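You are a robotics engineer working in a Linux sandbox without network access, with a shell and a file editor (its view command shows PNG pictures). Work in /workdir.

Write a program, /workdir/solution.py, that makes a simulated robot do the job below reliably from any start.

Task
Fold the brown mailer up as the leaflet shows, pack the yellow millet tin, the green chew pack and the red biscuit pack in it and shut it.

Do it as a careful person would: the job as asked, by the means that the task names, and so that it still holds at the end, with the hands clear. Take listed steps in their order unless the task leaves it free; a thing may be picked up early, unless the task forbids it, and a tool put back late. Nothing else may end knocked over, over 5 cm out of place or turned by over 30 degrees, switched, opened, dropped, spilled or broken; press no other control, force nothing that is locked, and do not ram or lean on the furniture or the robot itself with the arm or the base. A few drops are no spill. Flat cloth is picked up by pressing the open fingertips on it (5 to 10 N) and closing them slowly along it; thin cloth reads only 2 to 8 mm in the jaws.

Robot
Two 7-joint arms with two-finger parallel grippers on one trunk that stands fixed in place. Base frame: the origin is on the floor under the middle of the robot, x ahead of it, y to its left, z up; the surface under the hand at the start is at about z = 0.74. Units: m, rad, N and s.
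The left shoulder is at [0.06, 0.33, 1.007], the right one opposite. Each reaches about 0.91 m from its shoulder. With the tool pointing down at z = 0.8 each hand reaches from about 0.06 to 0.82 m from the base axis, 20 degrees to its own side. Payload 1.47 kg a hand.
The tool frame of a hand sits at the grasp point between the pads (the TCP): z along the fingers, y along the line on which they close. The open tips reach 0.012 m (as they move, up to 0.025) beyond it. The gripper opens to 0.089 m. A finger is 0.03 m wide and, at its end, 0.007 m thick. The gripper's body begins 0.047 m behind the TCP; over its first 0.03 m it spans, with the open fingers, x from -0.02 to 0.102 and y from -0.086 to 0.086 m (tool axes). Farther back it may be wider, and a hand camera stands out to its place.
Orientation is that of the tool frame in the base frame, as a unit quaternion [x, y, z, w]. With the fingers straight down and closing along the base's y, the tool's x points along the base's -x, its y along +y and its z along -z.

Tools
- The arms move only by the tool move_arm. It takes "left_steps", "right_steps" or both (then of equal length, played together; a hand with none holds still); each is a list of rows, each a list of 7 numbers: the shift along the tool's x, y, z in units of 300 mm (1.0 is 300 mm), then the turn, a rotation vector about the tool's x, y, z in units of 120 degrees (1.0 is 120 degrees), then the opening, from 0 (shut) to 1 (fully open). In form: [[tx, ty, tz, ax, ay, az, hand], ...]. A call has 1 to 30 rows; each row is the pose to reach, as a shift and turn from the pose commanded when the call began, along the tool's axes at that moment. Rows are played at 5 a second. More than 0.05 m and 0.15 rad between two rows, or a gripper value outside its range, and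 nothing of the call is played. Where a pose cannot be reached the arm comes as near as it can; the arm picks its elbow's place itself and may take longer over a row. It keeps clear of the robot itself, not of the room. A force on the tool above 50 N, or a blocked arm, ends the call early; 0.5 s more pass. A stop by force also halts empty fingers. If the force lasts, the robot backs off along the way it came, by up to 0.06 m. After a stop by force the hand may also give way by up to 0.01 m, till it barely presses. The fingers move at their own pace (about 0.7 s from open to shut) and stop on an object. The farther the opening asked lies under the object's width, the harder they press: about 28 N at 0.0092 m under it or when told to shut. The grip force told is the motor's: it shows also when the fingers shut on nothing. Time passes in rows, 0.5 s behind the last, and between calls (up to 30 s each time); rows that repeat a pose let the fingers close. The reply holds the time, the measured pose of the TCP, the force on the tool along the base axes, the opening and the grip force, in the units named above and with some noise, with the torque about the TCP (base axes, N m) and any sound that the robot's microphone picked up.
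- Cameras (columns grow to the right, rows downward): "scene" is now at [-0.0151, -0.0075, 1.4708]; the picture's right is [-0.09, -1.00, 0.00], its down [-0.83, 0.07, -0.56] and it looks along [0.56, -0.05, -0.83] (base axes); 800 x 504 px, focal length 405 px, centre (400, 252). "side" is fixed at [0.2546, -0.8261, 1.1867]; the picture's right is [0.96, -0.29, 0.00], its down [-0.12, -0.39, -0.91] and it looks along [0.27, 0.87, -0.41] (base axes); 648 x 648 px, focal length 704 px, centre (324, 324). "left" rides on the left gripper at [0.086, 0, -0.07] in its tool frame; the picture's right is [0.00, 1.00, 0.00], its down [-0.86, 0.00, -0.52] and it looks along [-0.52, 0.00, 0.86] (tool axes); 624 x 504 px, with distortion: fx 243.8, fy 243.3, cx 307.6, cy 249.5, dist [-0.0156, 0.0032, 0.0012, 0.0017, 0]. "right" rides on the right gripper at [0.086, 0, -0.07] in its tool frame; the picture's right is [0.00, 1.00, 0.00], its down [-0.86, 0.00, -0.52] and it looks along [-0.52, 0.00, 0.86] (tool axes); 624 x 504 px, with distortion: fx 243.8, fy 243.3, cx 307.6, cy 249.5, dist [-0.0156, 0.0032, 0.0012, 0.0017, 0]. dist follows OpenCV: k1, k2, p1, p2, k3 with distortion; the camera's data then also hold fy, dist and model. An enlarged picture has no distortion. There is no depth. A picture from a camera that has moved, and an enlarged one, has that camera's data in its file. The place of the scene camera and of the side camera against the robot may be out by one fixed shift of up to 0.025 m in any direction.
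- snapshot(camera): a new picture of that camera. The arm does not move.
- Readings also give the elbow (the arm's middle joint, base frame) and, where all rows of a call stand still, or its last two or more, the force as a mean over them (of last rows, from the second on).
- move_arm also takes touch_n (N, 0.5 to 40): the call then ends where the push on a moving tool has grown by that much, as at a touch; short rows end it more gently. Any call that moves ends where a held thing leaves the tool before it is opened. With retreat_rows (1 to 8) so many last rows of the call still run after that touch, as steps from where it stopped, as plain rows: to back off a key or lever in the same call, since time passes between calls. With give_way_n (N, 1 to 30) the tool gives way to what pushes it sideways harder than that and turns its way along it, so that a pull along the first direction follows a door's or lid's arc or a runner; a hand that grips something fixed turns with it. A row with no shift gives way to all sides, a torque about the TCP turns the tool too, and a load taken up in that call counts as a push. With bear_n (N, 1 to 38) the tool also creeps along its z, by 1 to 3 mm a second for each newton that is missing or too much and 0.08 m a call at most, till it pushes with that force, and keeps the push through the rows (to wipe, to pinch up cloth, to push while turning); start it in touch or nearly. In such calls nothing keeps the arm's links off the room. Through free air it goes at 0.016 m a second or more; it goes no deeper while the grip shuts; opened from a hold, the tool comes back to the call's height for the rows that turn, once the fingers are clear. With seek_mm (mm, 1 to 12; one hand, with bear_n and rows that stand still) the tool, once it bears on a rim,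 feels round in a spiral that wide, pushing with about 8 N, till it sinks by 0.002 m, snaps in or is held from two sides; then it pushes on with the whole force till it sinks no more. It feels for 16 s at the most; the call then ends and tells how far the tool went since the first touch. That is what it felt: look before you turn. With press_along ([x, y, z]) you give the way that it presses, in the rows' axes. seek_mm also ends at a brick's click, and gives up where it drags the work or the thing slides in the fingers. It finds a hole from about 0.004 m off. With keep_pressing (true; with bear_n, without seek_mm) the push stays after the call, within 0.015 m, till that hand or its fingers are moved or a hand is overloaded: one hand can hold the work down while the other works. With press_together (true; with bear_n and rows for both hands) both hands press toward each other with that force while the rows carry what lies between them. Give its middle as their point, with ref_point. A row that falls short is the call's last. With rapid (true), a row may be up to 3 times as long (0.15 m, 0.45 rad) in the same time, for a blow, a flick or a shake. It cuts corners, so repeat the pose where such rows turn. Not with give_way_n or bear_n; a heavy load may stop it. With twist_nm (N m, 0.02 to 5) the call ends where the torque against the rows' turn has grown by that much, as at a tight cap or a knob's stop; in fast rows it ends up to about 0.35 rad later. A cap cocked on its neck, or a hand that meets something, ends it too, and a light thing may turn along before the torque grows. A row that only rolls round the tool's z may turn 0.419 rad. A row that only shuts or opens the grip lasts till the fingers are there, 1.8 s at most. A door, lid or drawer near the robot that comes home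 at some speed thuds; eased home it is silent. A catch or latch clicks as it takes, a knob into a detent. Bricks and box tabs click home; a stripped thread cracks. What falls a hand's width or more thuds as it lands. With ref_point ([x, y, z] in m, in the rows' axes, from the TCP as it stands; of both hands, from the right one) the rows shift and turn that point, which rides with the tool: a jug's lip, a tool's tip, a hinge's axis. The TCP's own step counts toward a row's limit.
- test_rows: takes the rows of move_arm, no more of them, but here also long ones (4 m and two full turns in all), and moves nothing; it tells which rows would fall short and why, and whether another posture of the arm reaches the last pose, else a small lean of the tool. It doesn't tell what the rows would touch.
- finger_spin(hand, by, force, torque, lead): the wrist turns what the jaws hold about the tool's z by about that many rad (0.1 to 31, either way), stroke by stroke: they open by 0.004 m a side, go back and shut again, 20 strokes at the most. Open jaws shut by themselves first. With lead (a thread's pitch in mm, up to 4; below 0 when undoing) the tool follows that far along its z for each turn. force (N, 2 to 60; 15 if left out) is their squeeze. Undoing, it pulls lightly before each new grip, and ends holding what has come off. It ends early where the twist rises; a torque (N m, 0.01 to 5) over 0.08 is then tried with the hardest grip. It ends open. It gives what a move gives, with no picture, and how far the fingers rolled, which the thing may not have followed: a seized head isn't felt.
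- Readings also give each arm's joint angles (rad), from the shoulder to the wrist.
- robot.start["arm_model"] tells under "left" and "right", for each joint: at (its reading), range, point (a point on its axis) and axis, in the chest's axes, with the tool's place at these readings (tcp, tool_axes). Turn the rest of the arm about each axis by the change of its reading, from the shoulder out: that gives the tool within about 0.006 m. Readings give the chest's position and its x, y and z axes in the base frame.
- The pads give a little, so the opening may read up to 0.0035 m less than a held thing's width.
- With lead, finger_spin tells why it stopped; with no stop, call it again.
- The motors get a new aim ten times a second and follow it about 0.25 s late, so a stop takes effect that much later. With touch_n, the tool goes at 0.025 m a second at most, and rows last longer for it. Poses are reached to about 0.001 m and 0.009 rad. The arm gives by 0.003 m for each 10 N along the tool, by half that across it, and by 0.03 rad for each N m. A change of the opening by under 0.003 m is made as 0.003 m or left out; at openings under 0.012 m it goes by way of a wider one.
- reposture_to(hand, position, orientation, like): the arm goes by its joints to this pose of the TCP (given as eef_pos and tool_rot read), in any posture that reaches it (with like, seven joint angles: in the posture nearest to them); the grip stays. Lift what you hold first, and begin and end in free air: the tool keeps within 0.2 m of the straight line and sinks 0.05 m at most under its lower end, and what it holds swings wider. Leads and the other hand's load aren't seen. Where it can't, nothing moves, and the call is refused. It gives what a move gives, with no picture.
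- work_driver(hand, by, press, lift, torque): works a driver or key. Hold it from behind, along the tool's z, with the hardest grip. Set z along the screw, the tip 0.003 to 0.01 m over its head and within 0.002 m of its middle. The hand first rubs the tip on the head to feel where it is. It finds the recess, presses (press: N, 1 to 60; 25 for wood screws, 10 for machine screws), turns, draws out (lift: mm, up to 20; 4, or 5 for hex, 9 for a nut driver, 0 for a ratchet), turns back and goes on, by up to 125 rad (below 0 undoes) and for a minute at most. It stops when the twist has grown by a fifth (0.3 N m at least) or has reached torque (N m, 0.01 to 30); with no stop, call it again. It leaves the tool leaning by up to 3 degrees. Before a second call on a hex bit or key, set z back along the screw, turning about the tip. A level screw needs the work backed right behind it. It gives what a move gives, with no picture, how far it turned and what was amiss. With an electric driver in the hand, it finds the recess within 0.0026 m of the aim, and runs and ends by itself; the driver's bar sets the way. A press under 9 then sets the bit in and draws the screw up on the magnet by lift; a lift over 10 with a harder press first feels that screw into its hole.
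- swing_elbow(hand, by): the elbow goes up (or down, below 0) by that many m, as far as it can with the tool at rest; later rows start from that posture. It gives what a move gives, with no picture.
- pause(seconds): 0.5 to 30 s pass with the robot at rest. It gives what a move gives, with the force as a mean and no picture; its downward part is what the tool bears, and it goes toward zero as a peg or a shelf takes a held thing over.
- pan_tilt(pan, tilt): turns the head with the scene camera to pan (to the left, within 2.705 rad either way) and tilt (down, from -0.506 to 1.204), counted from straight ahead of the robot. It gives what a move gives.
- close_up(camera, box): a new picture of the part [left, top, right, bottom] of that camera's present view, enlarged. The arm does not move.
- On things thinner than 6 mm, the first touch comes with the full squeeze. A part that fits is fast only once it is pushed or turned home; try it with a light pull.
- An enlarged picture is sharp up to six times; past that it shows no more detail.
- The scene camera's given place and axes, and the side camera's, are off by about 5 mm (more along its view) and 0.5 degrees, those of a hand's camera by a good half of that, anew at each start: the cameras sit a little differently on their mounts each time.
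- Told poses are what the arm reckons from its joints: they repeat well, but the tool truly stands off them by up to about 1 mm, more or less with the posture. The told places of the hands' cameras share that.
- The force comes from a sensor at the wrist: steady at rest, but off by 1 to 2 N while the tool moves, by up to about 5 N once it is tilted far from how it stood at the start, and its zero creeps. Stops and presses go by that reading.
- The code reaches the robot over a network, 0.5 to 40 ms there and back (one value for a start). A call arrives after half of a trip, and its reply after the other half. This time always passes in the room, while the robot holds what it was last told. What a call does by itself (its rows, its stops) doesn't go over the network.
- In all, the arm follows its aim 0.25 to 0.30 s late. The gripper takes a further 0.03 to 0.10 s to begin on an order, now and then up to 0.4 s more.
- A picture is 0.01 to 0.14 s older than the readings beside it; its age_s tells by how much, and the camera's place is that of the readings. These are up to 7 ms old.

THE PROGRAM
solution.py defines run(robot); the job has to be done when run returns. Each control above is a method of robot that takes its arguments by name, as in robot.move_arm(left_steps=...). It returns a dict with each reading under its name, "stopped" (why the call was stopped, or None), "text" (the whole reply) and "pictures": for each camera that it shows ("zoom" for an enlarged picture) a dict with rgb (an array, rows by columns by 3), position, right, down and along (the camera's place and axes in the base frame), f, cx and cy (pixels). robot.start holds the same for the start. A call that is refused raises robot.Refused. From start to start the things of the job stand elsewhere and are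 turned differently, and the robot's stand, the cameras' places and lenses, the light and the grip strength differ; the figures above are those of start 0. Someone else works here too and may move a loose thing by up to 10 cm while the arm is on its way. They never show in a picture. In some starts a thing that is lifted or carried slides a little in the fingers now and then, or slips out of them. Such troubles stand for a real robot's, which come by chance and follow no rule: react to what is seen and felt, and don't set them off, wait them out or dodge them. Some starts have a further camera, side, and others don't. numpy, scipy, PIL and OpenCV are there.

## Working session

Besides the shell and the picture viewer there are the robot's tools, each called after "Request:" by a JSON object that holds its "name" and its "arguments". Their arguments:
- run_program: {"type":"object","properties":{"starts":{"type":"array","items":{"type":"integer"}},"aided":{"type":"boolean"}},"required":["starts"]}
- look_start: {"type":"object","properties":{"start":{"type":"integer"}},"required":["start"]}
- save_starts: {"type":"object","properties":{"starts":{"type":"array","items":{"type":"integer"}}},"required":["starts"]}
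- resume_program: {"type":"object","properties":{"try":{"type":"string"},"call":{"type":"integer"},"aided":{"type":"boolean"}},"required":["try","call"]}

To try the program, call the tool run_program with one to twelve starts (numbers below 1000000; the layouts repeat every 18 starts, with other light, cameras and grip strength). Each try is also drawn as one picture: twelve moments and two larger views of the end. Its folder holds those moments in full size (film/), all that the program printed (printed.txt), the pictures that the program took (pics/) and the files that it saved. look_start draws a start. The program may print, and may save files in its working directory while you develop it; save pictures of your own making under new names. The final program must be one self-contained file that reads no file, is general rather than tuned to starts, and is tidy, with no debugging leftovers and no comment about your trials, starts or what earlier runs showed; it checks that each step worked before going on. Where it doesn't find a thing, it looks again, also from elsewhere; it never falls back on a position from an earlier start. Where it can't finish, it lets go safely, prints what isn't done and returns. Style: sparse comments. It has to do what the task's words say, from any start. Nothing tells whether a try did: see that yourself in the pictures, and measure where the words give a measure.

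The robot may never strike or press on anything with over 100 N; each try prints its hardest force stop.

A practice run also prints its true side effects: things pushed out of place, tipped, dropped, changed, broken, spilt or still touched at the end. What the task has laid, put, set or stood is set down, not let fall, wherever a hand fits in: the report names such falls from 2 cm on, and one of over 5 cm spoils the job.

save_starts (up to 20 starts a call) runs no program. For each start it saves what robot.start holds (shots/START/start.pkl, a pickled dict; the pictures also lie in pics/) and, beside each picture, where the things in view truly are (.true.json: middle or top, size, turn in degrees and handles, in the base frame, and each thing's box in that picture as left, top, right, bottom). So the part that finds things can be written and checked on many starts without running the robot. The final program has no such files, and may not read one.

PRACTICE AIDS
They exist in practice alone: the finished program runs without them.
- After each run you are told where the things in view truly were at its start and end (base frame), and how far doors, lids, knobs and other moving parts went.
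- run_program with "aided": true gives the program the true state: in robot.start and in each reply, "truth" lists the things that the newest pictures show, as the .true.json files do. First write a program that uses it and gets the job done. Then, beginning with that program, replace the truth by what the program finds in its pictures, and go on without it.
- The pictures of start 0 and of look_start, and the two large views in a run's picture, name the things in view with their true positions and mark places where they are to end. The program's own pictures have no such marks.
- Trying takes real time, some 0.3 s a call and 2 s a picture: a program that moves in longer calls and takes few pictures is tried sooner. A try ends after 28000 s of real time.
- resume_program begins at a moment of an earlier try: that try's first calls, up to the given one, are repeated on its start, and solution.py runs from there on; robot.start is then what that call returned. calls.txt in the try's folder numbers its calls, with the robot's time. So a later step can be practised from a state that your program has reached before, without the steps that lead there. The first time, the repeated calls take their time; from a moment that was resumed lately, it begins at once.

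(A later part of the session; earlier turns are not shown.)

```bash
cd /workdir; cat src/70_lid* src/80_goods* src/90_job*; cat dev/harness.py dev/h2.py dev/res.py
```

```text
class Lid(Folds):
    def fold_wing(self, side):
        crease = Crease((87.4, 58.5, 124), (1, 0, 0), (0, -1, 0))
        self.sweep(side, lambda a: crease.push(a, 45, -270, (75, -a / 25)), 32, 182)

    def fold_flap(self, side):
        """Pinch the tuck flap and turn it about its crease; a mere push would fold the lid instead."""
        hand, f = self.end(side)
        crease = Crease((48, 59, 177.1), UP, (0, -1, 0))

        def pinch(a, opening=0.0):
            return vec(*crease.at(a, 32), *bearing(turn((1, 0, 0), a) @ attitude(-360, 42), -360), opening)

        self.reach(side, moved(pinch(0, 50), 45, 0, 50))
        hand.go(f, pinch(0, 50), step=15)
        hand.go(f, pinch(0, 12), pinch(0), settle=3)
        self.note(f"flap w={hand.width():.1f}")  # dev
        hand.go(f, *(pinch(a) for a in np.linspace(0, 104, 14)), settle=1)
        self.note("104")  # dev
        hand.go(f, *(pinch(a) for a in np.linspace(104, 55, 7)))
        self.release(side)
        self.note("free")  # dev

    def brace(self, side):
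        """Press on a side wall from outside, where the closing lid passes by."""
        self.hold(side, 94.5, 0, 18, (55, 0), -270, z=67, height=130)

    def tuck(self, side):
        """Straddle lid and flap, squeeze the flap in until it clears the front wall, and bring the lid down."""
        hand, f = self.end(side)
        lid = Crease((10, 57.5, 67.95), UP, (0, -1, 0))

        def straddle(a, flap, r, lean, gap=0.0):
            ridge = lid.at(a, 109.2)
            front = ridge + r * lid.along(a + flap) + HALF * lid.outward(a + flap)
            across = vec(0, cos(lean), -sin(lean))
            opening = (HALF + gap - (front - ridge) @ lid.outward(a)) / (across @ lid.outward(a))
            return pose(front + across * opening / 2, -360, (0, lean), opening)

        def run(*keys):
            way = [np.linspace(a, b, 7)[1:] for a, b in zip(keys, keys[1:])]
            hand.go(f, *(straddle(*k) for k in np.vstack(way)), step=8, settle=1)
            self.note(f"tuck {keys[-1][:2]} w={hand.width():.1f}")  # dev

        keys = [(0, 35, 44, 0, 12), (0, 80, 44, 0, 6), (2, 105, 42, 0, 0), (12, 114, 42, 0, 0), (34, 114, 40, 0, 0),
                (57, 114, 40, -23, 0), (67, 110, 38, -23, 0)]
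        self.reach(side, moved(straddle(*keys[0]), dz=20), 260)
        for pair in zip(keys, keys[1:]):
            run(*pair)
        last = straddle(*keys[-1])
        back = last[:3] + attitude(*last[3:6]) @ vec(0, -last[6] / 2, 0)
        r = (back - lid.point) @ lid.along(67)
        for a in (69, 78, 86, 92):
            hand.go(f, pose(lid.at(a, r, HALF), -360, opening=58, point=(0, -29, 0)), step=5, settle=1)
            self.note(f"down {a}")  # dev
        self.let_go(side)
        self.note("free")  # dev

    def press_lid(self, side):
        hand, f = self.end(side)
        self.reach(side, pose((0, -38, 105), -360), 0)
        hand.go(f, pose((0, -38, 68), -360), step=5, settle=2)
        self.note(f"press z={hand.felt(f)[2]:.1f}")  # dev
        self.let_go(side)


class Packing(Lid):
    def take(self, name):
        """Pick up one of the goods by its long sides, or, if it lies far off, with the hand leaning back."""
        self.find(name)
        for _ in range(6):
            x, y, yaw = self.goods[name]
            side = RIGHT if y < 0 else LEFT
            hand, home = self.home(side)
            if self.rig.hands[-side].aim[2] < TABLE + 200:
                self.park(-side)
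            spot = home.local(vec(x, y, TABLE + 5))
            arm = spot[:2] - SHOULDER
            length, width = GOODS[name].size
            back = np.degrees(np.arctan2(-arm[1], -arm[0]))
            cam = back if GOODS[name].round else home.heading(yaw - home.yaw)
            far = np.linalg.norm(arm) > 680
            if far and abs(cos(cam - back)) < 0.7:
                cam, width = cam + 90, length
            cam = -150 - (-150 - cam) % 180
            lean = 25 * np.sign(cos(cam - back)) * vec(cos(cam), sin(cam)) if far else (0, 0)
            grasp = pose(spot + 4 * far * UP, cam, lean, min(width + 36, SPAN))
            self.reach(side, moved(grasp, dz=65), 90, home)
            aim, again = hand.aim, self.find(name, hand)
            if hand.aim is not aim or np.hypot(again[0] - x, again[1] - y) > 15 or abs(sin(again[2] - yaw)) > 0.2:
                continue
            grasp[:2] = home.local(vec(*again[:2], 0))[:2]
            if hand.go(home, moved(grasp, dz=22), step=20) and hand.go(home, grasp, step=5, touch_n=6):
                hand.go(home, moved(grasp, opening=width + 6), moved(grasp, opening=width - 4), settle=4)
                self.note(f"took {name} w={hand.width():.1f} grip={hand.read('finger_force')}")  # dev
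                if hand.grips() and hand.width() < width + 4:
                    hand.load = name
                    hand.go(home, moved(hand.at(home), dz=26), step=10, settle=1)
                    self.check_load(hand)
                    return hand, home
            hand.go(home, moved(hand.at(home), opening=grasp[6]), moved(grasp, dz=65), step=15)
        raise Failed(f"could not take the {name}")

    @staticmethod
    def check_load(hand):
        if not hand.grips():
            raise Failed(f"the {hand.load} slipped out of the fingers")

    def put(self, hand, f, goal, play):
        """Lower what the hand holds until it stands, and open the fingers by some play."""
        if hand.go(f, moved(goal, dz=5), step=5, touch_n=4):
            hand.go(f, moved(goal, dz=-6), step=2, touch_n=3)
        self.check_load(hand)
        self.note(f"put dz={hand.felt(f)[2] - goal[2]:.1f} w={hand.width():.1f}")  # dev
        if hand.felt(f)[2] > goal[2] + 38:
            return False
        hand.load = None
        free = moved(hand.felt(f), opening=min(hand.width() + play, SPAN))
        hand.go(f, free, settle=3)
        hand.go(f, moved(free, *-25 * attitude(*free[3:6])[:, 2]), moved(free, dz=90), step=15)
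        return True

    def in_the_way(self, x, y):
        """Whether a thing there would be met by the blank or the fingers, or lies at the end of the arm's reach."""
        start, goal = self.frame.world(MIDDLE)[:2], vec(self.edge + 150, 0)
        t = np.clip((vec(x, y) - start) @ (goal - start) / max(np.sum((goal - start) ** 2), 1), 0, 1)
        swept = np.linalg.norm(vec(x, y) - start - t * (goal - start)) < 305
        return swept or abs(y) < 325 or np.hypot(x - 60, abs(y) - 330) > 680

    def set_aside(self, name):
        x, y, _ = self.find(name)
        others = [self.goods[other][:2] for other in GOODS if other != name]
        spots = [(u, np.sign(y) * v) for u in np.arange(max(self.edge + 60, 400), min(self.edge + 400, 680), 20)
                 for v in np.arange(340, 520, 20)]
        spots = [s for s in spots if not self.in_the_way(s[0], s[1] - 12 * np.sign(y))
                 and all(np.hypot(s[0] - u, s[1] - v) > 115 for u, v in others) and self.bare(*s)]
        if not spots:
            raise Failed(f"no room for the {name}")
        spot = min(spots, key=lambda s: np.hypot(s[0] - x, s[1] - y))
        hand, home = self.take(name)
        goal = hand.at(home)
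        goal[:2] = home.local(vec(*spot, 0))[:2]
        hand.go(home, goal, step=25)
        self.put(hand, home, moved(goal, dz=-26), 24)
        self.goods[name] = (*spot, self.goods[name][2])

    def pack(self, name):
        """The outer two go in with the hand tilted, as its knuckles would else stand on the side wall."""
        hand, home = self.take(name)
        opening, x = hand.aim[6], hand.side * GOODS[name].slot
        tilt = -18 * np.sign(x) * (abs(x) > 20)
        hand.go(home, pose((275, -10, 32), np.clip(hand.at(home)[3], -300, -150), opening=opening), step=25)
        self.check_load(hand)
        f = self.frame.of(hand.side)
        goal = pose((x, 0, 2.9 + 5 * cos(tilt) + hand.width() / 2 * abs(sin(tilt))), -90, (tilt, -3), opening)
        above = pose((x, -12, 88), -90, opening=opening)
        hand.go(f, pose((250, -20, 32), -120, opening=opening), pose((190, -20, 88), -105, opening=opening), step=25)
        for _ in range(3):
            hand.go(f, above, step=25, settle=1)
            self.check_load(hand)
            self.look(still=True)
            aim = moved(goal, dy=-self.held_off(hand, f))
            f = self.frame.of(hand.side)
            hand.go(f, moved(aim, dz=76), step=15, settle=1)
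            if self.put(hand, f, aim, 8):
                self.goods[name] = (*f.world(goal[:3])[:2], f.yaw)
                return self.park(hand.side, -120)
            hand.go(f, moved(aim, dz=76), step=15)
        raise Failed(f"the {name} does not go into the box")

    def packed(self, name):
        x, y, _ = self.frame.local(vec(*self.find(name)[:2], 0))
        return abs(x) < 78 and abs(y) < 42

    def put_back(self, hand):
        """Set what a hand still holds down where it came from."""
        name, home = hand.load, self.home(hand.side)[1]
        p = hand.at(home)
        goal = pose(home.local(vec(*self.goods[name][:2], TABLE + 5)), np.clip(p[3], -300, -150), opening=p[6])
        if np.linalg.norm((p - goal)[:2]) > 30:
            height = 88 if p[0] < 190 else p[2]
            hand.go(home, moved(p, dz=height - p[2]), moved(goal, dz=height - 5), moved(goal, dz=26), step=20)
        else:
            goal = moved(p, dz=5 - p[2])
        self.put(hand, home, goal, 24)


Step = namedtuple("Step", "name act hinges done")


class Job(Packing):
    def clear_table(self):
        for _ in range(6):
            strays = [name for name in GOODS if self.in_the_way(*self.find(name)[:2])]
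            if not strays:
                return
            self.set_aside(max(strays, key=lambda name: abs(self.goods[name][1])))

    def line_up(self):
        """Bring the blank square to the table's edge, with its front wall overhanging."""
        for _ in range(16):
            spin, middle = wrap(-90 - self.frame.yaw), self.frame.world(MIDDLE)[:2]
            depth = min(self.edge + 147, 520) if abs(spin) < 46 else self.edge + 190
            shift = vec(depth, -np.interp(self.edge, (300, 400), (0, 40))) - middle
            self.note(f"line {shift} {spin:.1f}")  # dev
            if abs(spin) < 3 and abs(shift[0]) < 5 and abs(shift[1]) < 15:
                return
            if middle[0] > self.edge + 215 and abs(spin) > 30:
                spin = 0
            self.drag(1.15 * shift, np.clip(1.4 * spin, -55, 55))
            self.look()
        raise Failed("the blank does not follow the fingers")

    def raise_front(self):
        self.line_up()
        self.park(RIGHT, -270)
        self.hold(LEFT, 0, 8, 20, (25, 10))
        self.confirm()
        self.lift_front(RIGHT)
        self.park(RIGHT, -379)
        self.let_go(LEFT)

    def raise_back(self):
        self.hold(LEFT, 0, 0, 18, (20, -25), height=0)
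        self.confirm()
        self.lift_back(RIGHT)
        self.park(RIGHT)
        self.let_go(LEFT)

    def crease_walls(self):
        self.hold(LEFT, 185, 0, 20, opening=88)
        for wall, sense in (("back", 1), ("front", -1)):
            self.confirm("back", "front")
            if self.state[wall] < 68:
                self.overfold(RIGHT, sense)
                self.park(RIGHT, -360 if sense > 0 else -270)
        self.let_go(LEFT)
        self.park(LEFT, -180)

    def fold_ears(self, side):
        hand, f = self.end(-side)
        self.grip_front(-side, -180)
        self.frame = Frame(min(500, self.edge + 240), 0)
        hand.go(self.frame.of(-side), hand.at(f), step=10, settle=1)
        self.confirm("back", pinned=1)
        for ear, sense in (("back ear", 1), ("front ear", -1)):
            if self.state[ear, side] < 76:
                self.fold_ear(side, sense)
        self.park(side, -180 if side == RIGHT else -360)
        if side == LEFT:
            hand.go(self.frame.of(-side), self.on_front(62, -180), step=8, settle=1)
        self.release(-side)
        self.park(-side, -270 if side == RIGHT else -90)

    def roll_side(self, side):
        if side == LEFT:
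            self.erect(side)
        self.pinch_end(-side)
        if side == LEFT:
            self.let_go(side)
        self.park(side, -270)
        self.confirm("back", "front", pinned=0)
        self.roll(side)
        self.seat(side)
        self.park(side, -90 if side == LEFT else -270)
        self.release(-side)
        self.park(-side, -270)
        if self.locked(LEFT) and self.locked(RIGHT):
            self.fixed.update(front=89.5, back=89.5)

    def locked(self, side):
        return ("inner", side) in self.fixed

    def fold_wings(self, side):
        self.grip_front(-side, -360)
        self.confirm(pinned=1)
        if self.state["wing", side] < 78:
            self.fold_wing(side)
        if side == LEFT and self.state["flap"] < 30:
            self.fold_flap(side)
        self.park(side, -360 if side == RIGHT else -270)
        self.release(-side)
        self.park(-side, -270 if side == RIGHT else -360)

    def shut(self):
        self.brace(LEFT)
        self.confirm()
        self.tuck(RIGHT)
        self.let_go(LEFT)
        self.park(LEFT)
        self.press_lid(RIGHT)
        self.park(RIGHT)
        self.state.update(lid=90.0, flap=90.0)

    def steps(self):
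        def fold(name, act, least, *watched):
            return Step(name, act, (*watched, *least), lambda: all(self.state[k] > a for k, a in least.items()))

        yield Step("making room", self.clear_table, (), lambda: not any(self.in_the_way(*g[:2]) for g in self.goods.values()))
        yield fold("raising the front wall", self.raise_front, {"front": 25})
        yield fold("raising the back wall", self.raise_back, {"back": 25})
        yield fold("creasing the long walls", self.crease_walls, {"back": 55, "front": 55})
        for s in (RIGHT, LEFT):
            ears = {("back ear", s): 72, ("front ear", s): 72}
            yield fold(f"folding the {NAME[s]} ears", partial(self.fold_ears, s), ears, "back", "front")
        for s in (LEFT, RIGHT):
            hinges = "back", "front", ("outer", s), ("top", s), ("inner", s)
            yield Step(f"rolling the {NAME[s]} wall", partial(self.roll_side, s), hinges, partial(self.locked, s))
        for name in GOODS:
            yield Step(f"packing the {name}", partial(self.pack, name), (), partial(self.packed, name))
        yield fold("folding the right wing", partial(self.fold_wings, RIGHT), {("wing", RIGHT): 75})
        yield fold("folding the left wing and the flap", partial(self.fold_wings, LEFT), {"flap": 25, ("wing", LEFT): 75})
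        yield fold("shutting the lid", self.shut, {"lid": 82, "flap": 75})

    def back_off(self):
        """Let go of everything, the working hand first, and draw both hands away."""
        for side in 2 * [self.rig.busy, -self.rig.busy]:
            hand = self.rig.hands[side]
            with suppress(Failed, self.rig.robot.Refused):
                if hand.load and hand.grips():
                    self.put_back(hand)
                hand.load = None
                if hand.aim[2] < TABLE + 200:
                    pinching = hand.grips() and hand.width() > 1.5
                    self.release(side, min(hand.width() + 20, SPAN) if pinching else hand.aim[6])
                self.park(side)

    def attempt(self, step, before):
        """Do a step and look whether it worked."""
        try:
            step.act()
            self.look(*step.hinges)
        except (Failed, self.rig.robot.Refused) as trouble:
            print(f"{step.name}: {trouble}")
            self.failed()  # dev
            self.back_off()
            self.look(*dict.fromkeys(step.hinges + before.hinges))
        return step.done()

    def work(self):
        steps, at, tries = list(self.steps()), 0, Counter()
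        try:
            self.survey()
            at = self.first  # dev
            while at < len(steps):
                step, before = steps[at], steps[max(at - 1, 0)]
                tries[at] += 1
                if tries[at] > 5:
                    raise Failed(f"{step.name} does not work")
                self.begin(step)  # dev
                if self.attempt(step, before):
                    at += 1
                elif at > 1 and not before.done():
                    at -= 1
        except (Failed, self.rig.robot.Refused) as trouble:
            self.back_off()
            print(f"Stopped, as {trouble}. Not done: {', '.join(step.name for step in steps[at:])}.")
        else:
            print("The mailer is folded, packed and shut.")


def run(robot):
    Job(Rig(robot)).work()

import pickle, time as _time
np.set_printoptions(precision=1, suppress=True, linewidth=220)
_TN={'front wall':'front','back wall':'back','lid':'lid','tuck flap':'flap'}
for _s,_n in NAME.items():
    for _a,_b in (('front ear','front ear'),('back ear','back ear'),('lid wing','wing'),('outer wall','outer'),('wall top','top'),('inner wall','inner')):
        _TN[f'{_n} {_a}']=(_b,_s)
def short(k): return k if isinstance(k,str) else NAME[k[1]][0].upper()+k[0].replace(' ear','E').replace('front','f').replace('back','b')
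class Spy:
    """wraps the robot: keeps the truth, logs odd replies"""
    def __init__(s,robot):
        s._r=robot; s.start=robot.start; s.Refused=robot.Refused; s.th={}; s.ang={}; s.fresh=set(); s.calls=0; s.note(robot.start); s.pics=[]; s.cams={}
    def note(s,r):
        if 'truth' in r:
            s.fresh=set(); s.seen={t['name'] for t in r['truth']}
            for t in r['truth']:
                s.th[t['name']]=t
                if 'now' in t: k=_TN[t['name'][13:]]; s.ang[k]=t['now']; s.fresh.add(k)
    def __getattr__(s,name):
        f=getattr(s._r,name)
        def call(*a,**k):
            r=f(*a,**k); s.calls+=1; s.note(r); s.last=r if 'left_eef_pos' in r else s.last
            if name in('move_arm','pause','reposture_to','swing_elbow'):
                ex=[l for l in r['text'].split('\n') if not l.startswith(('stops so','time','left_','right_','left joints','right joints','chest','head','truth'))]
                if ex: print(f'  >>#{s.calls}',' | '.join(ex)[:260])
            for n,p in r.get('pictures',{}).items():
                if n in('scene','side'): s.cams[n]=p
            return r
        return call
    def frame(s):
        m=s.th['brown mailer']; A=[[0,0]]; B=[m['centre'][:2]]
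        for n,t in s.th.items():
            k=_TN.get(n[13:])
            if k in s.fresh and (k in('front','back') or k[0]=='outer'): A.append(PANELS[k][1]); B.append(t['pivot'][:2])
        A=np.array(A,float); B=np.array(B)*1000; a=A-A.mean(0); b=B-B.mean(0)
        yaw=m['yaw']
        if len(A)>2:
            y2=np.degrees(np.arctan2((a[:,0]*b[:,1]-a[:,1]*b[:,0]).sum(),(a*b).sum())); yaw+=np.clip(wrap(y2-yaw),-0.45,0.45)
        return Frame(*(B.mean(0)-rz(yaw)[:2,:2]@A.mean(0)),yaw)
class Dev:
    def __init__(s,job): s.j=job; s.spy=job.rig.robot
    def say(s,tag='',near=True):
        j=s.j; f=j.frame; spy=s.spy; t=spy.frame(); m=spy.th['brown mailer']
        out=f"#{spy.calls} {tag} d{f.local(t.origin)[:2]}/{wrap(t.yaw-f.yaw):.1f}"+(f" tilt{m['tilt']}" if m.get('tilt') else '')
        old=getattr(s,'old',{}); ch={k:v for k,v in spy.ang.items() if abs(v-old.get(k,0))>1.0 or tag.startswith('CHECK') and abs(v)>1.5}; s.old={**old,**ch}
        out+=' '+' '.join(f"{short(k)}={v:.0f}" for k,v in ch.items())
        for h in j.rig.hands.values():
            F=h.force(f)
            if np.abs(F).max()>0.8: out+=f" F{h.name[0]}{F}"
        if near:
            ps={h.name:h.measured() for h in j.rig.hands.values()}; qs={h.name:h.read('joint angles') for h in j.rig.hands.values()}
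            hh=hand_hand(ps['left'],ps['right']); aa,low=arm_arm(qs,ps)
            if hh[0]<25: out+=f" !hh{hh[0]:.0f}{hh[1]}"
            if aa<25: out+=f" !aa{aa:.0f}"
            if low<25: out+=f" !low{low:.0f}"
            for n,p in ps.items():
                if abs(qs[n][6])>2.9: out+=f" !q7{n[0]}{qs[n][6]:.1f}"
                c={k:v for k,v in hand_card(p,t,spy.ang).items() if v<4 and k[0]!='tip'}
                if c: out+=f" !{n[0]}:"+','.join(f"{k[0]}-{short(k[1])}{v:.0f}" for k,v in c.items())
                z=min((v[:,2].min()-740,k) for k,v in cloud(p).items() if k!='tip')
                if z[0]<15: out+=f" !{n[0]}z{z[0]:.0f}{z[1]}"
        print(out)
    def q(s):
        print('   ',' '.join(h.name[0]+str(np.round(h.read('joint angles'),2).tolist()) for h in s.j.rig.hands.values()))
    def shot(s,tag='',cam='side',at=(0,30,70),half=260):
        spy=s.spy; c=spy.cams.get(cam) or spy.start['pictures'].get(cam)
        if c is None: c=spy.snapshot(camera=cam)['pictures'][cam]
        v=s.j.frame.world(at)/1000-np.array(c['position']); z=v@c['along']
        u=c['cx']+c['f']*(v@c['right'])/z; w=c['cy']+c['f']*(v@c['down'])/z; d=c['f']*half/1000/z
        H,W=c['rgb'].shape[:2]; e=d*H/W
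        r=spy.close_up(camera=cam,box=[int(max(0,u-d)),int(max(0,w-e)),int(min(W,u+d)),int(min(H,w+e))])
        im=r['pictures']['zoom']['rgb']; im=cv2.resize(im,(int(im.shape[1]*420/im.shape[0]),420),interpolation=cv2.INTER_AREA)
        im=((im/255.)**0.8*255).astype('u1'); cv2.putText(im,f'{spy.calls} {tag}',(4,16),0,0.55,(255,255,0),2); spy.pics.append(im)
        rows=[[]]
        for p in spy.pics[-12:]:
            if sum(q.shape[1] for q in rows[-1])+p.shape[1]>1760: rows.append([])
            rows[-1].append(p)
        W=max(sum(q.shape[1] for q in r) for r in rows)
        cv2.imwrite('shots.png',np.vstack([np.pad(np.hstack(r),((0,0),(0,W-sum(q.shape[1] for q in r)),(0,0))) for r in rows])[...,::-1])

EDGES={0:300,1:350,2:400,3:350,4:350,5:400,6:300,7:350,8:350,9:300,10:300,11:250,12:350,13:300,14:300,15:250,16:400,17:300}
TINS=[(600,274),(528,185),(591,289),(595,308),(658,289),(484,370),(728,50),(573,291),(472,360),(528,264),(678,356),(463,267),(645,334),(666,159),(503,408),(531,177),(634,356),(515,312)]
def start(robot,cls=None):
    spy=Spy(robot); j=(cls or globals().get('Job') or globals().get('Lid') or Folds)(Rig(spy)); j.frame=Frame(450,0)
    if 'brown mailer' not in spy.th: spy.snapshot(camera='scene')
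    j.frame=spy.frame(); j.dev=Dev(j); j.note=j.dev.say
    def look(): j.frame=spy.frame(); j.angle=dict(spy.ang)
    j.look=look; look()
    tin=spy.th.get('yellow millet tin')
    j.layout=int(np.argmin(np.hypot(*(np.array(TINS)-1000*np.array(tin['centre'][:2])).T))) if tin else -1
    j.edge=EDGES.get(j.layout,300)-2; print('layout',j.layout)
    return j,spy

import builtins, json
_log=open('log.txt','w'); RESUME=None
def print(*a,show=False):
    builtins.print(*a,file=_log,flush=True)
    s=str(a[0]) if a else ''
    if show or not s.startswith(('#','  >>','   ')): builtins.print(*a)
class DevJob(Job):
    first=0; n=0; stage='survey'; t0=0
    def note(s,tag=''):
        if s.aided: s.dev.say(tag)
        else: print(f"#{s.spy.calls} {tag} "+' '.join(f"F{h.name[0]}{h.force(s.frame)}" for h in s.rig.hands.values()))
    def keep(s,view,tag,**k):
        cv2.imwrite(f'v{s.n:03d}.jpg',view.rgb[...,::-1],[cv2.IMWRITE_JPEG_QUALITY,96])
        s.data.append(dict(tag=tag,pic=dict(position=view.place/1000,right=view.axes[0],down=view.axes[1],along=view.axes[2],f=view.f,cx=view.centre[0]+.5,cy=view.centre[1]+.5),
            hidden=cv2.imencode('.png',view.hidden)[1],edge=s.edge,call=s.spy.calls,th=dict(s.spy.th),ang=dict(s.spy.ang),**k)); s.n+=1
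        pickle.dump(s.data,open('views.pkl','wb'))
    def saw(s,m,st,hinges):
        out=f"look v{s.n} {m.agreement(st):.2f} at {st['x']:.0f},{st['y']:.0f},{st['yaw']:.0f}"; bad=m.agreement(st)<0.85; T=None
        if s.aided:
            t=s.spy.frame(); e=t.local(Match.frame(st).origin)[:2]; dy=wrap(st['yaw']-t.yaw); T=(*t.origin[:2],t.yaw)
            A=[(k,a) for k,a in s.spy.ang.items() if k in s.spy.fresh and abs(st[k]-a)>(6 if k in hinges else 12)]
            out+=f" err{e}/{dy:.1f} "+' '.join(f"{short(k)}={st[k]:.0f}/{a:.0f}" for k,a in A); bad|=bool(A) or np.abs(e).max()>3.5 or abs(dy)>1.6
        print(f"#{s.spy.calls} {out} | "+' '.join(f"{short(k)}={st[k]:.0f}" for k in hinges),show=bad)
        s.keep(m.view,s.stage,before=dict(m.before),state=dict(st),hinges=hinges,frame=T)
    def found(s,name,f,view):
        out=f"#{s.spy.calls} find v{s.n} {name} {None if f is None else vec(*f)}"; bad=False
        if s.aided and f is not None:
            t=s.spy.th[name]; e=vec(*f[:2])-1000*np.array(t['centre'][:2]); out+=f" err{e}"; bad=np.abs(e).max()>20
        print(out,show=bad); s.keep(view,'find '+name,found=f)
    def failed(s):
        s.note('CHECK failed'); s.dev.shot('fail '+s.stage[:14],'scene')
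        if 'side' in s.spy.start.get('pictures',{}): s.dev.shot('fail','side')
    def begin(s,step):
        s.note('CHECK'); s.stage=step.name; i=[t.name for t in s.steps()].index(step.name)
        builtins.print(f"{i}@{s.spy.calls}",end=' ')
        print('#BEGIN',i,s.spy.calls,step.name,repr(dict(first=i,edge=float(s.edge),mend=(s.mend[0].tolist(),s.mend[1].tolist()),state={k:round(float(v),2) for k,v in s.state.items()},fixed=s.fixed,goods={k:[round(float(a),1) for a in g] for k,g in s.goods.items()})))
    def survey(s):
        if not RESUME: return super().survey()
        for k,v in RESUME.items(): setattr(s,k,v)
        s.mend=tuple(np.array(a) for a in s.mend); s.set_backdrop(s.snapshot('scene')); s.edge=RESUME['edge']
        m=Match(s.backdrop,s.state); blank=cv2.dilate(m.shape(m.outlines(s.state)),np.ones((9,9)))
        s.clutter=cv2.dilate(np.float32(s.backdrop.card>blank),np.ones((5,5)))
def make(robot,cls=None):
    spy=Spy(robot); spy.last=robot.start; j=(cls or DevJob)(Rig(spy)); j.spy=spy; j.aided='truth' in robot.start; j.dev=Dev(j); j.data=[]
    if j.aided and 'brown mailer' not in spy.th: spy.snapshot(camera='scene')
    return j
def run(robot):
    j=make(robot); j.work(); j.note('CHECK end')
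    if j.aided:
        f=j.spy.frame(); print('END',j.spy.calls,' '.join(f"{short(k)}={v:.0f}" for k,v in j.spy.ang.items() if abs(v-90)>3),[f.local(1000*np.array(j.spy.th[n]['centre'])) for n in GOODS])
# res.py RUN STEP [nth]: writes dev/r.py so that a resumed run starts at that step; prints the call
import sys
L=[l for l in open(f'/workdir/runs/{sys.argv[1]}/log.txt') if l.startswith(f'#BEGIN {sys.argv[2]} ')][int(sys.argv[3]) if len(sys.argv)>3 else 0]
open('/workdir/dev/r.py','w').write('RESUME='+L[L.index('{'):]); print(L[:L.index('{')])
```

```bash
cd /workdir; ls runs | tail -14; for s in 181 184 187 190; do echo == $s; awk '/#BEGIN 13/{p=1} p' runs/056_start$s/log.txt | cut -c1-220 | grep -v BEGIN | head -30; done
```

```text
054_start3
055_start14
055_start5
055_start9
056_start181
056_start184
056_start185
056_start187
056_start188
056_start190
056_start192
056_start193
056_start194
056_start197
== 181
#405 look v55 0.96 at 506,-2,-90 err[-0.8  0.9]/0.2  | 
#407 tuck (0, 80) w=50.0 d[ 0.8 -0.9]/-0.2 lid=4 flap=74 Fr[ 0.4 -0.6  2.3] Fl[-0.1  0.3 17.7]
#408 tuck (2, 105) w=42.0 d[ 0.8 -0.9]/-0.2 flap=102 Fr[ 0.9 -1.1  3.7] Fl[-0.3  0.4 17.6]
#409 tuck (12, 114) w=42.0 d[ 0.8 -0.9]/-0.2 back=91 lid=12 flap=112 Fr[ 0.3 -0.4  4.2] Fl[-0.1  0.3 17.6]
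#410 tuck (34, 114) w=47.7 d[ 0.7 -1. ]/-0.2 lid=27 flap=114 Fr[ 0.7 -0.1  6. ] Fl[-0.3  0.3 17.5]
#411 tuck (57, 114) w=47.7 d[ 0.7 -1. ]/-0.2 lid=52 flap=116 Fr[ 0.6 -0.7  4. ] Fl[-0.4  0.1 17.6]
#412 tuck (67, 110) w=52.4 d[ 0.7 -0.6]/0.0 lid=63 flap=111 Fr[ 0.5 -3.7  5.2] Fl[-0.3  0.5 17.3]
#413 down 69 d[ 0.7 -0.6]/0.0 front=89 flap=105 Fr[0.9 0.4 4.9] Fl[-0.5  0.3 17.4]
#414 down 78 d[ 0.7 -0.6]/0.0 lid=73 flap=102 Fr[0.3 0.2 4.5] Fl[-0.6  0.2 17.5]
#415 down 86 d[ 0.7 -0.6]/0.0 lid=82 flap=96 Fr[ 0.  -0.3  3.6] Fl[-0.6  0.3 17.7]
#416 down 92 d[ 0.7 -0.6]/0.0 lid=89 flap=91 Fr[ 0.3 -0.5  3.3] Fl[-0.7  0.4 17.6]
#417 free d[ 0.7 -0.6]/0.0  Fl[-0.6  0.3 17.7]
#422 press z=68.4 d[ 0.8 -0.6]/-0.2  Fr[0.4 0.1 1.8]
#426 look v56 0.99 at 505,-2,-90 err[-0.5 -0.4]/0.3  | lid=93 flap=93
The mailer is folded, packed and shut.
#426 CHECK end d[0.5 0.4]/-0.3 Ltop=88 Linner=91 Louter=90 LbE=90 LfE=90 Lwing=90 back=91 front=89 lid=89 RfE=90 flap=90 Router=90 Rtop=90 Rinner=89 RbE=90 Rwing=90
END 426  [array([59. , -1.4, 11. ]), array([-57.,   0.,  11.]), array([ 4. ,  3.4, 11. ])]
== 184
#412 look v56 0.95 at 509,-7,-88 err[-1.2  1.3]/1.3  | 
#414 tuck (0, 80) w=50.5 d[ 1.1 -1.3]/-1.3 lid=3 flap=75 Fr[ 0.2 -0.1  1.7] Fl[-1.  -3.2  9.3] !lz-1link
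#415 tuck (2, 105) w=43.2 d[ 1.1 -1.3]/-1.3 flap=101 Fr[ 0.5 -1.4  3.4] Fl[-0.9 -3.   8.6] !lz-1link
#416 tuck (12, 114) w=42.8 d[ 0.9 -1.3]/-1.3 back=91 lid=12 flap=111 Fr[ 0.8 -0.7  3.6] Fl[-0.9 -3.   8.9] !lz-2link
#417 tuck (34, 114) w=48.8 d[ 0.7 -1.4]/-1.4 lid=26 flap=114 Fr[ 0.2 -0.2  5.8] Fl[-0.8 -2.9  8.3] !lz-2link
#418 tuck (57, 114) w=48.0 d[ 1.  -1.1]/-0.6 lid=52 flap=115 Fr[-0.2 -1.   3.6] Fl[-0.8 -2.7  8.4] !lz-2link
#419 tuck (67, 110) w=52.0 d[0.4 4.5]/-0.3 lid=64 flap=105 Fr[ 1.  -2.1  4.8] Fl[-0.8 -2.8  8.7] !lz-2link
#420 down 69 d[0.5 3. ]/0.1 front=89 lid=66 Fr[0.8 0.6 2.3] Fl[-1.  -2.8  8.7] !lz-2link
#421 down 78 d[0.9 2.9]/-0.0 lid=75 flap=101 Fr[ 1.1 -0.3  2.9] Fl[-0.7 -2.5  8.8] !lz-2link
#422 down 86 d[0.5 3. ]/0.1 lid=83 flap=96 Fr[ 1.2 -0.7  2.6] Fl[-0.7 -2.6  8.8] !lz-2link
#423 down 92 d[0.5 3. ]/0.1 lid=89 flap=91 Fr[ 0.7 -0.7  2.6] Fl[-0.8 -2.8  8.7] !lz-2link
#424 free d[0.5 3. ]/0.1  Fl[-0.9 -2.6  8.8] !lz-2link
#429 press z=68.2 d[0.6 3. ]/0.2  Fr[-0.1 -0.5  1.2] Fl[ 1.2 -1.   0.4]
#433 look v57 0.98 at 512,-7,-87 err[-0.7  0.8]/1.1  | lid=93 flap=87
The mailer is folded, packed and shut.
#433 CHECK end d[ 0.6 -0.8]/-1.1 RfE=90 Rtop=90 Rinner=89 Router=90 Louter=90 Ltop=89 LfE=90 Linner=91 front=89 LbE=90 RbE=90 back=91 Lwing=90 lid=89 flap=90 Rwing=91 Fl[ 1.  -1.3  0.7]
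END 433  [array([60.7,  0.2, 11. ]), array([-57.4,  -0.6,  11. ]), array([ 3.4, -6.8, 11. ])]
== 187
#410 look v56 0.95 at 505,2,-89 err[-0.1 -0.2]/0.4  | 
#412 tuck (0, 80) w=50.5 d[0.1 0.4]/-0.8 lid=3 flap=75 Fr[-0.2 -0.5  1.5] Fl[-0.2 -1.5 16.6]
#413 tuck (2, 105) w=42.9 d[0.1 0.4]/-0.8 flap=100 Fr[ 0.3 -1.3  3.7] Fl[-0.2 -1.2 16.5]
#414 tuck (12, 114) w=42.9 d[0.1 0.4]/-0.8 back=91 lid=12 flap=111 Fr[ 0.4 -0.5  3.9] Fl[-0.2 -1.2 16.5]
#415 tuck (34, 114) w=48.3 d[0.1 0.2]/-0.8 lid=28 flap=112 Fr[ 0.5 -0.5  6.2] Fl[-0.3 -1.2 16.3]
#416 tuck (57, 114) w=48.3 d[0.1 0.2]/-0.8 lid=52 flap=114 Fr[-0.4  0.2  2.1] Fl[-0.4 -1.4 16.5]
#417 tuck (67, 110) w=53.2 d[0.  0.7]/-0.5 lid=62 flap=109 Fr[-0.1 -3.5  5.4] Fl[-0.3 -0.9 16.2]
#418 down 69 d[0.  0.7]/-0.5 front=89 lid=64 flap=105 Fr[-0.3  1.6  3.1] Fl[-0.5 -1.5 16.8]
#419 down 78 d[0.  0.7]/-0.5 lid=74 flap=102 Fr[ 0.1 -0.7  3.1] Fl[-0.4 -0.9 16.3]
#420 down 86 d[0.  0.7]/-0.5 lid=82 flap=97 Fr[ 0.1 -0.4  3.2] Fl[-0.4 -1.  16.3]
#421 down 92 d[0.  0.7]/-0.5 lid=88 flap=91 Fr[-0.6 -1.2  2.3] Fl[-0.4 -1.  16.3]
#422 free d[0.  0.7]/-0.5  Fl[-0.5 -1.1 16.4]
#427 press z=68.9 d[0.1 0.6]/-0.5  Fr[-0.9 -0.3  1.5] Fl[ 0.1  1.1 -0.2]
#431 look v57 0.99 at 505,2,-89 err[-0.1 -0.6]/0.5  | lid=93 flap=90
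The mailer is folded, packed and shut.
#431 CHECK end d[0.1 0.6]/-0.5 Louter=90 Ltop=89 Linner=90 LfE=90 LbE=90 front=89 back=91 Lwing=90 RfE=90 lid=89 Router=90 Rinner=88 Rtop=91 flap=91 RbE=90 Rwing=90 Fl[ 0.2  1.2 -0.3]
END 431  [array([59.6, -2.2, 11. ]), array([-57.3,  -1.1,  11. ]), array([ 3.7,  2.3, 11. ])]
== 190
#410 look v51 0.94 at 505,1,-90 err[-0.3  0.9]/1.1  | 
#412 tuck (0, 80) w=50.4 d[6.3 0. ]/0.0 lid=4 flap=74 Fr[ 0.2 -0.   2.5] Fl[-1.3  0.1 -0.1]
#413 tuck (2, 105) w=42.4 d[6.3 0. ]/0.0 flap=103 Fr[ 1.1 -1.   3.9] Fl[-1.2 -0.5 -0.4]
#414 tuck (12, 114) w=42.4 d[6.3 0. ]/0.0 back=91 lid=12 flap=114 Fr[ 0.2 -0.3  3.4] Fl[-1.2 -0.4 -0.2]
#415 tuck (34, 114) w=48.3 d[ 6.4 -0.6]/-0.3 lid=28 Fr[0.6 0.7 5.7] Fl[-0.9 -0.1  0.1]
#416 tuck (57, 114) w=48.0 d[ 7.  -0.5]/-0.2 lid=53 flap=115 Fr[0.4 0.4 2.8]
#417 tuck (67, 110) w=52.0 d[7.4 4.4]/-0.3 lid=66 flap=106 Fr[ 1.1 -2.4  3.7]
#418 down 69 d[7.5 1.9]/-0.5 front=89 Fr[0.8 1.  3.3]
#419 down 78 d[7.5 1.9]/-0.5 lid=76 flap=101 Fr[0.5 0.8 3.2]
#420 down 86 d[7.5 1.9]/-0.5 lid=84 flap=95 Fr[0.3 0.5 3. ]
#421 down 92 d[7.5 1.9]/-0.5 lid=91 flap=89 Fr[ 0.7 -0.1  3.4]
#422 free d[7.5 1.9]/-0.5 
#427 press z=68.0 d[7.3 2.2]/-0.3 
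#431 look v52 0.99 at 507,-6,-89 err[-0.6 -0.1]/1.3  | lid=93 flap=87
The mailer is folded, packed and shut.
#431 CHECK end d[0.6 0.1]/-1.3 Linner=94 Ltop=85 LbE=90 Louter=90 Lwing=90 LfE=90 back=91 lid=91 front=89 flap=89 Rtop=90 RfE=90 Router=90 Rinner=89 RbE=90 Rwing=90
END 431 Linner=94 Ltop=85 [array([60.7, -1. , 11. ]), array([-56.3,  -1.6,  11. ]), array([ 2.7,  1.7, 11. ])]
```

```bash
cd /workdir; awk '/#BEGIN 8/{p=1} /#BEGIN 11/{p=0} p' runs/056_start185/log.txt | cut -c1-200; echo; awk '/#BEGIN 6/{p=1} /#BEGIN 11/{p=0} p' runs/056_start188/log.txt | cut -c1-200
```

```text
#BEGIN 8 276 packing the green chew pack {'first': 8, 'edge': 400.0, 'mend': ([[0.9999619230641712, -0.008726535498374433, 0.0], [0.00872653549837443, 0.9999619230641712, 0.0], [0.0, 0.0, 1.0]], [-0.9
#277 find v28 green chew pack [ 595.8 -334.3  159.8] err[-0.2  0.7]
#279 find v29 green chew pack [ 598.4 -334.5  159.7] err[2.4 0.5]
#282 took green chew pack w=33.7 grip=10.6 d[ 1.4 -2.8]/-0.1 
#287 look v30 0.95 at 503,2,-90 err[-1.4  0.9]/-0.7  | 
#288 find v31 green chew pack [493.4 -58.1   0.2] err[-2.6 -0.1]
  >>#291 stopped in row 4 (right hand): the force on the tool changed by as much as was asked; the commanded pose now lies on the row's line, as far along as the tool got
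#291 put dz=1.2 w=33.7 d[ 1.4 -0.9]/0.7 
#296 look v32 0.92 at 506,2,-90 err[-1.7  3.3]/-0.3  | 
#297 find v33 green chew pack [520.9 -56.3   0.5] err[14.9  1.7]
#297 CHECK d[ 1.7 -3.3]/0.3 Ltop=88 Louter=90 Linner=92 LfE=90 LbE=90 RfE=90 Rinner=88 Rtop=91 front=89 Router=90 back=89 RbE=90
#BEGIN 9 297 packing the red biscuit pack {'first': 9, 'edge': 400.0, 'mend': ([[0.9999619230641712, -0.008726535498374433, 0.0], [0.00872653549837443, 0.9999619230641712, 0.0], [0.0, 0.0, 1.0]], [-0.
#298 find v34 red biscuit pack [ 654.2 -438.9   93.8] err[-0.8  1.1]
#302 find v35 red biscuit pack [ 654.4 -437.7   93.7] err[-0.6  2.3]
#305 took red biscuit pack w=41.1 grip=8.2 d[ 1.6 -3.3]/0.4 
#310 look v36 0.97 at 502,2,-90 err[-1.6 -0.2]/-0.8  | 
#311 find v37 red biscuit pack [494.6  54.8 177.2] err[-1.4 -2.2]
  >>#313 stopped in row 6 (right hand): the held thing left the tool; the commanded pose is now the measured one
packing the red biscuit pack: stopped in row 6 (right hand): the held thing left the tool; the commanded pose is now the measured one
#313 CHECK failed d[1.6 0.2]/0.8 Ltop=88 Louter=90 Linner=92 LfE=90 LbE=90 RfE=90 Rinner=88 Rtop=91 front=89 Router=90 back=89 RbE=90
#320 look v38 0.92 at 505,2,-90 err[-1.4  2.8]/0.1  | 
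#321 find v39 red biscuit pack None
#328 find v40 red biscuit pack [516.6  72.3   0.5] err[9.6 4.3]
#328 CHECK d[ 1.7 -2.5]/-0.4 Ltop=88 Louter=90 Linner=92 LfE=90 LbE=90 RfE=90 Rinner=88 Rtop=91 front=89 Router=90 back=89 RbE=90
#BEGIN 10 328 packing the yellow millet tin {'first': 10, 'edge': 400.0, 'mend': ([[0.9999619230641712, -0.008726535498374433, 0.0], [0.00872653549837443, 0.9999619230641712, 0.0], [0.0, 0.0, 1.0]], [
#329 find v41 yellow millet tin [483.8 373.2   0. ] err[-0.2  3.2]
#333 find v42 yellow millet tin [484.4 371.4   0. ] err[0.4 1.4]
#336 took yellow millet tin w=50.3 grip=18.5 d[ 1.3 -2.8]/0.0 
#341 look v43 0.95 at 503,2,-89 err[-1.9  0.9]/0.3  | 
#342 find v44 yellow millet tin [496.9  -6.    0. ] err[ 2.9 -4. ]
  >>#345 stopped in row 6 (left hand): the force on the tool changed by as much as was asked; the commanded pose now lies on the row's line, as far along as the tool got
#345 put dz=-0.9 w=50.3 d[ 1.8 -0.9]/-0.3 
#350 look v45 0.92 at 505,2,-90 err[-1.8  2.8]/-0.6  | 
#351 find v46 yellow millet tin [506.7  -0.    0. ] err[2.7 2. ]
#351 CHECK d[ 1.8 -2.8]/0.6 Ltop=88 Louter=90 Linner=92 LfE=90 LbE=90 RfE=90 Rinner=88 Rtop=91 front=89 Router=90 back=89 RbE=90

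#BEGIN 6 224 rolling the left wall {'first': 6, 'edge': 349.0, 'mend': ([[0.9999691576447897, -0.007853900888711633, 0.0], [0.007853900888711633, 0.9999691576447897, 0.0], [0.0, 0.0, 1.0]], [-4.918540
#226 erect 84 z=66.6 d[0.1 0.7]/-0.0 front=68 back=70 Fl[-0.9  0.4  5.9]
#227 erect 76 z=61.8 d[0.1 0.7]/-0.0 LfE=88 front=76 LbE=85 back=81 lid=-2 Fl[-0.   0.3  6.4] !l:link-lid3,link-Lwing0
#228 erect 68 z=59.2 d[0.1 0.7]/-0.0 front=80 back=83 lid=-4 Fl[-0.7  0.6  7.9] !l:link-lid3,link-Lwing0
#229 erect 62 z=56.0 d[0.1 0.7]/-0.0 front=85 back=85 Fl[-0.1  0.8 10. ] !l:link-lid3,link-Lwing0
#232 pinch w=3.2 d[0.3 0.8]/0.1 RfE=90 RbE=90 Fr[0.2 0.7 2.1] Fl[-0.1  0.5  8.5] !l:link-lid4,link-Lwing0
#236 look v30 0.98 at 503,0,-90 err[0.3 0.1]/-0.1  | back=84 front=87
#240 under d[15.6  0.5]/0.7 LfE=87 Louter=4 Ltop=3 Linner=3 front=83 LbE=84 RfE=112 lid=-1 RbE=112 Fr[-1.6 -2.9 12.3] Fl[-0.8  0.6  0. ]
#241 outer d[17.6  2.7]/-0.2 Louter=69 Ltop=24 Linner=9 front=84 RfE=114 RbE=114 Fr[-2.1  0.2  8.7] Fl[-1.  -0.5  0.7]
#242 top d[17.6  2.7]/-0.2 LfE=90 Louter=90 Ltop=80 Linner=11 LbE=90 Fr[-1.4 -0.8 10.3] Fl[-1.3  0.5  2.4]
#243 150 w=35.6 d[17.6  2.9]/-0.2 Louter=89 Ltop=93 Linner=70 Fr[-2.  -0.4  8.7] Fl[ 3.5 -1.8  4.3] !aa4
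#244 pinch w=9.2 d[8.1 2.6]/-0.2 Ltop=69 Linner=111 front=82 RfE=108 RbE=108 Fr[-5.9 -1.1 11.1] Fl[ 9.5 -0.8  3.5] !aa11 !l:link-Louter4,link-Linner4
#248 pressed z=22.8 d[8.4 2.7]/-0.2 Ltop=67 Linner=112 back=82 Fr[-5.8 -0.2 10.9] Fl[-0.8  0.3  8.4] !aa15 !l:body-LfE1,body-Louter0,body-Ltop0,link-Linner3,body-Linner0
#253 pressed z=22.5 d[8.2 2.1]/0.1 Linner=110 RbE=107 Fr[-4.6 -0.2 10.8] Fl[ 0.1 -0.8  8.7] !aa12 !l:body-LfE1,body-Louter1,body-Ltop0,body-Linner1
#256 pressed z=21.9 d[8.7 2.1]/0.1 Ltop=69 Linner=108 RfE=106 Fr[-4.4  0.4 10.5] Fl[ 0.1 -0.8 14.6] !aa11 !l:body-LfE1,body-Louter1,body-Ltop0,body-Linner1
#260 pressed z=22.6 d[8.7 1.6]/0.4 RbE=106 Fr[-3.5 -0.1 10.3] Fl[-0.1  0.2  5.1] !aa11 !l:body-LfE1,body-Louter1,body-Ltop0,body-Linner1
#264 pressed z=22.2 d[8.4 1.6]/0.4 RfE=105 Fr[-2.8 -0.5 10.5] Fl[-0.8  1.1 10.5] !aa12 !l:body-LfE1,body-Louter1,body-Ltop0,body-Linner1
#269 pressed z=21.1 d[7.9 1.6]/0.4 RbE=104 Fr[-2.7  0.4  9.5] Fl[-0.8 -1.3 33.2] !aa13 !l:body-LfE0,body-Louter1,body-Ltop0,body-Linner1
  >>#271 heard: click, click
#275 released d[7.9 0.8]/0.4 Ltop=81 Linner=98 front=83 Fr[-3.3 -0.   8.1] Fl[-6.6  1.  -0.9] !aa18
#282 look v31 0.98 at 504,-7,-90 err[0.4 0.2]/0.5  | back=87 front=87
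#282 CHECK d[-0.4 -0.2]/-0.5 LfE=90 Louter=90 Ltop=81 Linner=98 front=87 LbE=90 back=87 RfE=87 RbE=83 Fl[-6.4  1.5 -0.7]
#BEGIN 7 282 rolling the right wall {'first': 7, 'edge': 349.0, 'mend': ([[0.9998899589753324, -0.0148347544741388, 0.0], [0.0148347544741388, 0.9998899589753324, 0.0], [0.0, 0.0, 1.0]], [-4.772274135
#285 pinch w=9.7 d[0.1 0.1]/-0.2 Linner=99
#286 look v32 0.98 at 504,-8,-89 err[ 0.9 -0.7]/0.6  | back=87 front=87
#290 under d[0.7 1.9]/-0.2 Router=10 Rinner=5 Rtop=6 Fl[-0.8 -0.7  3.3]
#291 outer d[0.8 2.3]/-0.1 RfE=89 Router=88 Fl[-0.3  0.2  4. ]
#292 top d[-0.2  2.3]/-0.1 Router=90 Rinner=10 Rtop=80 RbE=90 Fr[1.6 0.5 1. ] Fl[-2.1 -2.5  6.4]
  >>#293 stopped in row 12 (right hand): the held thing left the tool; the commanded pose is now the measured one
#294 150 w=35.6 d[0.5 3.3]/0.1 Rinner=48 Rtop=99 Fr[ 0.5 -0.3  0.9] Fl[-1.3 -0.3  4.3] !aa5
#295 pinch w=9.7 d[0.9 2.9]/0.4 Rinner=108 Rtop=72 Fr[ 0.7 -2.9  3.6] Fl[-0.4  1.2  3.1] !aa19 !r:body-Rtop4
  >>#297 heard: click, click
#299 pressed z=21.2 d[0.8 1.9]/-0.2 Rinner=98 Rtop=81 Fr[-0.5 -0.4  7. ] Fl[-0.2 -0.1  6.3] !aa19 !r:body-RfE1,body-Router0,body-Rtop0,body-Rinner0
#303 released d[0.5 1.6]/-0.2 Rinner=88 Rtop=91 Fl[-0.8 -0.9  5.9]
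#310 look v33 0.97 at 507,-7,-90 err[-0.2  1.7]/-0.1  | 
#310 CHECK d[ 0.2 -1.7]/0.1 LfE=90 Louter=90 Ltop=80 Linner=99 front=89 LbE=90 back=89 RfE=90 Router=90 Rinner=88 Rtop=91 RbE=90
#BEGIN 8 310 packing the green chew pack {'first': 8, 'edge': 349.0, 'mend': ([[0.9999691576447896, -0.00785390088871163, 0.0], [0.007853900888711633, 0.9999691576447896, 0.0], [0.0, 0.0, 1.0]], [-4.8
#311 find v34 green chew pack [ 549.7 -338.6   11.8] err[0.7 0.4]
#313 find v35 green chew pack [ 549.5 -339.6   11.6] err[ 0.5 -0.6]
#316 took green chew pack w=33.6 grip=9.4 d[ 0.2 -1.7]/0.1 
#321 look v36 0.96 at 505,-7,-90 err[-0.2  0.2]/-0.5  | 
#322 find v37 green chew pack [491.  -66.1 179.8] err[-4.  -1.1]
  >>#325 stopped in row 4 (right hand): the force on the tool changed by as much as was asked; the commanded pose now lies on the row's line, as far along as the tool got
#325 put dz=2.4 w=33.6 d[ 0.2 -0.2]/0.5 
#330 look v38 0.97 at 507,-7,-90 err[0.  1.7]/-0.1  | 
#331 find v39 green chew pack [522.  -65.4   1.1] err[16.   0.6]
#331 CHECK d[-0.  -1.7]/0.1 LfE=90 Louter=90 Ltop=80 Linner=99 front=89 LbE=90 back=89 RfE=90 Router=90 Rinner=88 Rtop=91 RbE=90
#BEGIN 9 331 packing the red biscuit pack {'first': 9, 'edge': 349.0, 'mend': ([[0.9999691576447896, -0.00785390088871163, 0.0], [0.007853900888711633, 0.9999691576447896, 0.0], [0.0, 0.0, 1.0]], [-4.
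#332 find v40 red biscuit pack None
#339 find v41 red biscuit pack [ 668.9 -378.3   88.4] err[-0.1  0.7]
#341 find v42 red biscuit pack [ 667.9 -379.7   88.2] err[-1.1 -0.7]
#344 took red biscuit pack w=41.2 grip=7.8 d[ 0.2 -1.4]/0.1 
  >>#346 stopped in row 11 (right hand): the held thing left the tool; the commanded pose is now the measured one
packing the red biscuit pack: stopped in row 11 (right hand): the held thing left the tool; the commanded pose is now the measured one
#346 CHECK failed d[ 0.2 -1.4]/0.1 LfE=90 Louter=90 Ltop=80 Linner=99 front=89 LbE=90 back=89 RfE=90 Router=90 Rinner=88 Rtop=91 RbE=90
#355 look v43 0.97 at 506,-7,-90 err[-0.2  1.5]/-0.1  | 
#356 find v44 red biscuit pack [ 481.8 -294.1   89.7] err[ 0.8 -0.1]
#357 find v45 green chew pack [521.7 -65.3   1.4] err[15.7  0.7]
#357 CHECK d[ 0.2 -1.5]/0.1 LfE=90 Louter=90 Ltop=80 Linner=99 front=89 LbE=90 back=89 RfE=90 Router=90 Rinner=88 Rtop=91 RbE=90
#BEGIN 9 357 packing the red biscuit pack {'first': 9, 'edge': 349.0, 'mend': ([[0.9999691576447896, -0.00785390088871163, 0.0], [0.007853900888711633, 0.9999691576447896, 0.0], [0.0, 0.0, 1.0]], [-4.
#358 find v46 red biscuit pack [ 481.8 -294.1   88.9] err[ 0.8 -0.1]
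#360 find v47 red biscuit pack [ 480.5 -293.8   89. ] err[-0.5  0.2]
#363 took red biscuit pack w=41.2 grip=8.9 d[ 0.2 -1.5]/0.1 
#368 look v48 0.98 at 504,-7,-90 err[-0.3 -0.9]/-0.8  | 
#369 find v49 red biscuit pack [490.2  44.9 178.8] err[-3.8 -4.1]
  >>#372 stopped in row 3 (right hand): the force on the tool changed by as much as was asked; the commanded pose now lies on the row's line, as far along as the tool got
#372 put dz=2.7 w=41.2 d[0.3 1. ]/0.8  !q7r-2.9
#377 look v50 0.97 at 507,-7,-90 err[-0.2  1.7]/-0.2  | 
#378 find v51 red biscuit pack [517.   51.4  90.4] err[12.   1.4]
#378 CHECK d[ 0.2 -1.7]/0.2 LfE=90 Louter=90 Ltop=80 Linner=99 front=89 LbE=90 back=89 RfE=90 Router=90 Rinner=88 Rtop=91 RbE=90
#BEGIN 10 378 packing the yellow millet tin {'first': 10, 'edge': 349.0, 'mend': ([[0.9999691576447896, -0.00785390088871163, 0.0], [0.007853900888711633, 0.9999691576447896, 0.0], [0.0, 0.0, 1.0]], [
#379 find v52 yellow millet tin [469.3 362.    0. ] err[-2.7  2. ]
#383 find v53 yellow millet tin [471.8 355.4   0. ] err[-0.2 -4.6]
#386 took yellow millet tin w=50.0 grip=18.2 d[ 0.2 -1.7]/0.2 
#391 look v54 0.95 at 505,-6,-89 err[-1.2 -0.3]/0.4  | 
#392 find v55 yellow millet tin [498.2 -10.3   0. ] err[4.2 0.7]
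  >>#395 stopped in row 6 (left hand): the force on the tool changed by as much as was asked; the commanded pose now lies on the row's line, as far along as the tool got
#395 put dz=-1.4 w=50.0 d[1.2 0.2]/-0.3 
#400 look v56 0.97 at 507,-7,-90 err[-0.2  2. ]/-0.1  | 
#401 find v57 yellow millet tin [507.5  -8.6   0. ] err[3.5 1.4]
#401 CHECK d[ 0.2 -2. ]/0.1 LfE=90 Louter=90 Ltop=80 Linner=99 front=89 LbE=90 back=89 RfE=90 Router=90 Rinner=88 Rtop=91 RbE=90
```

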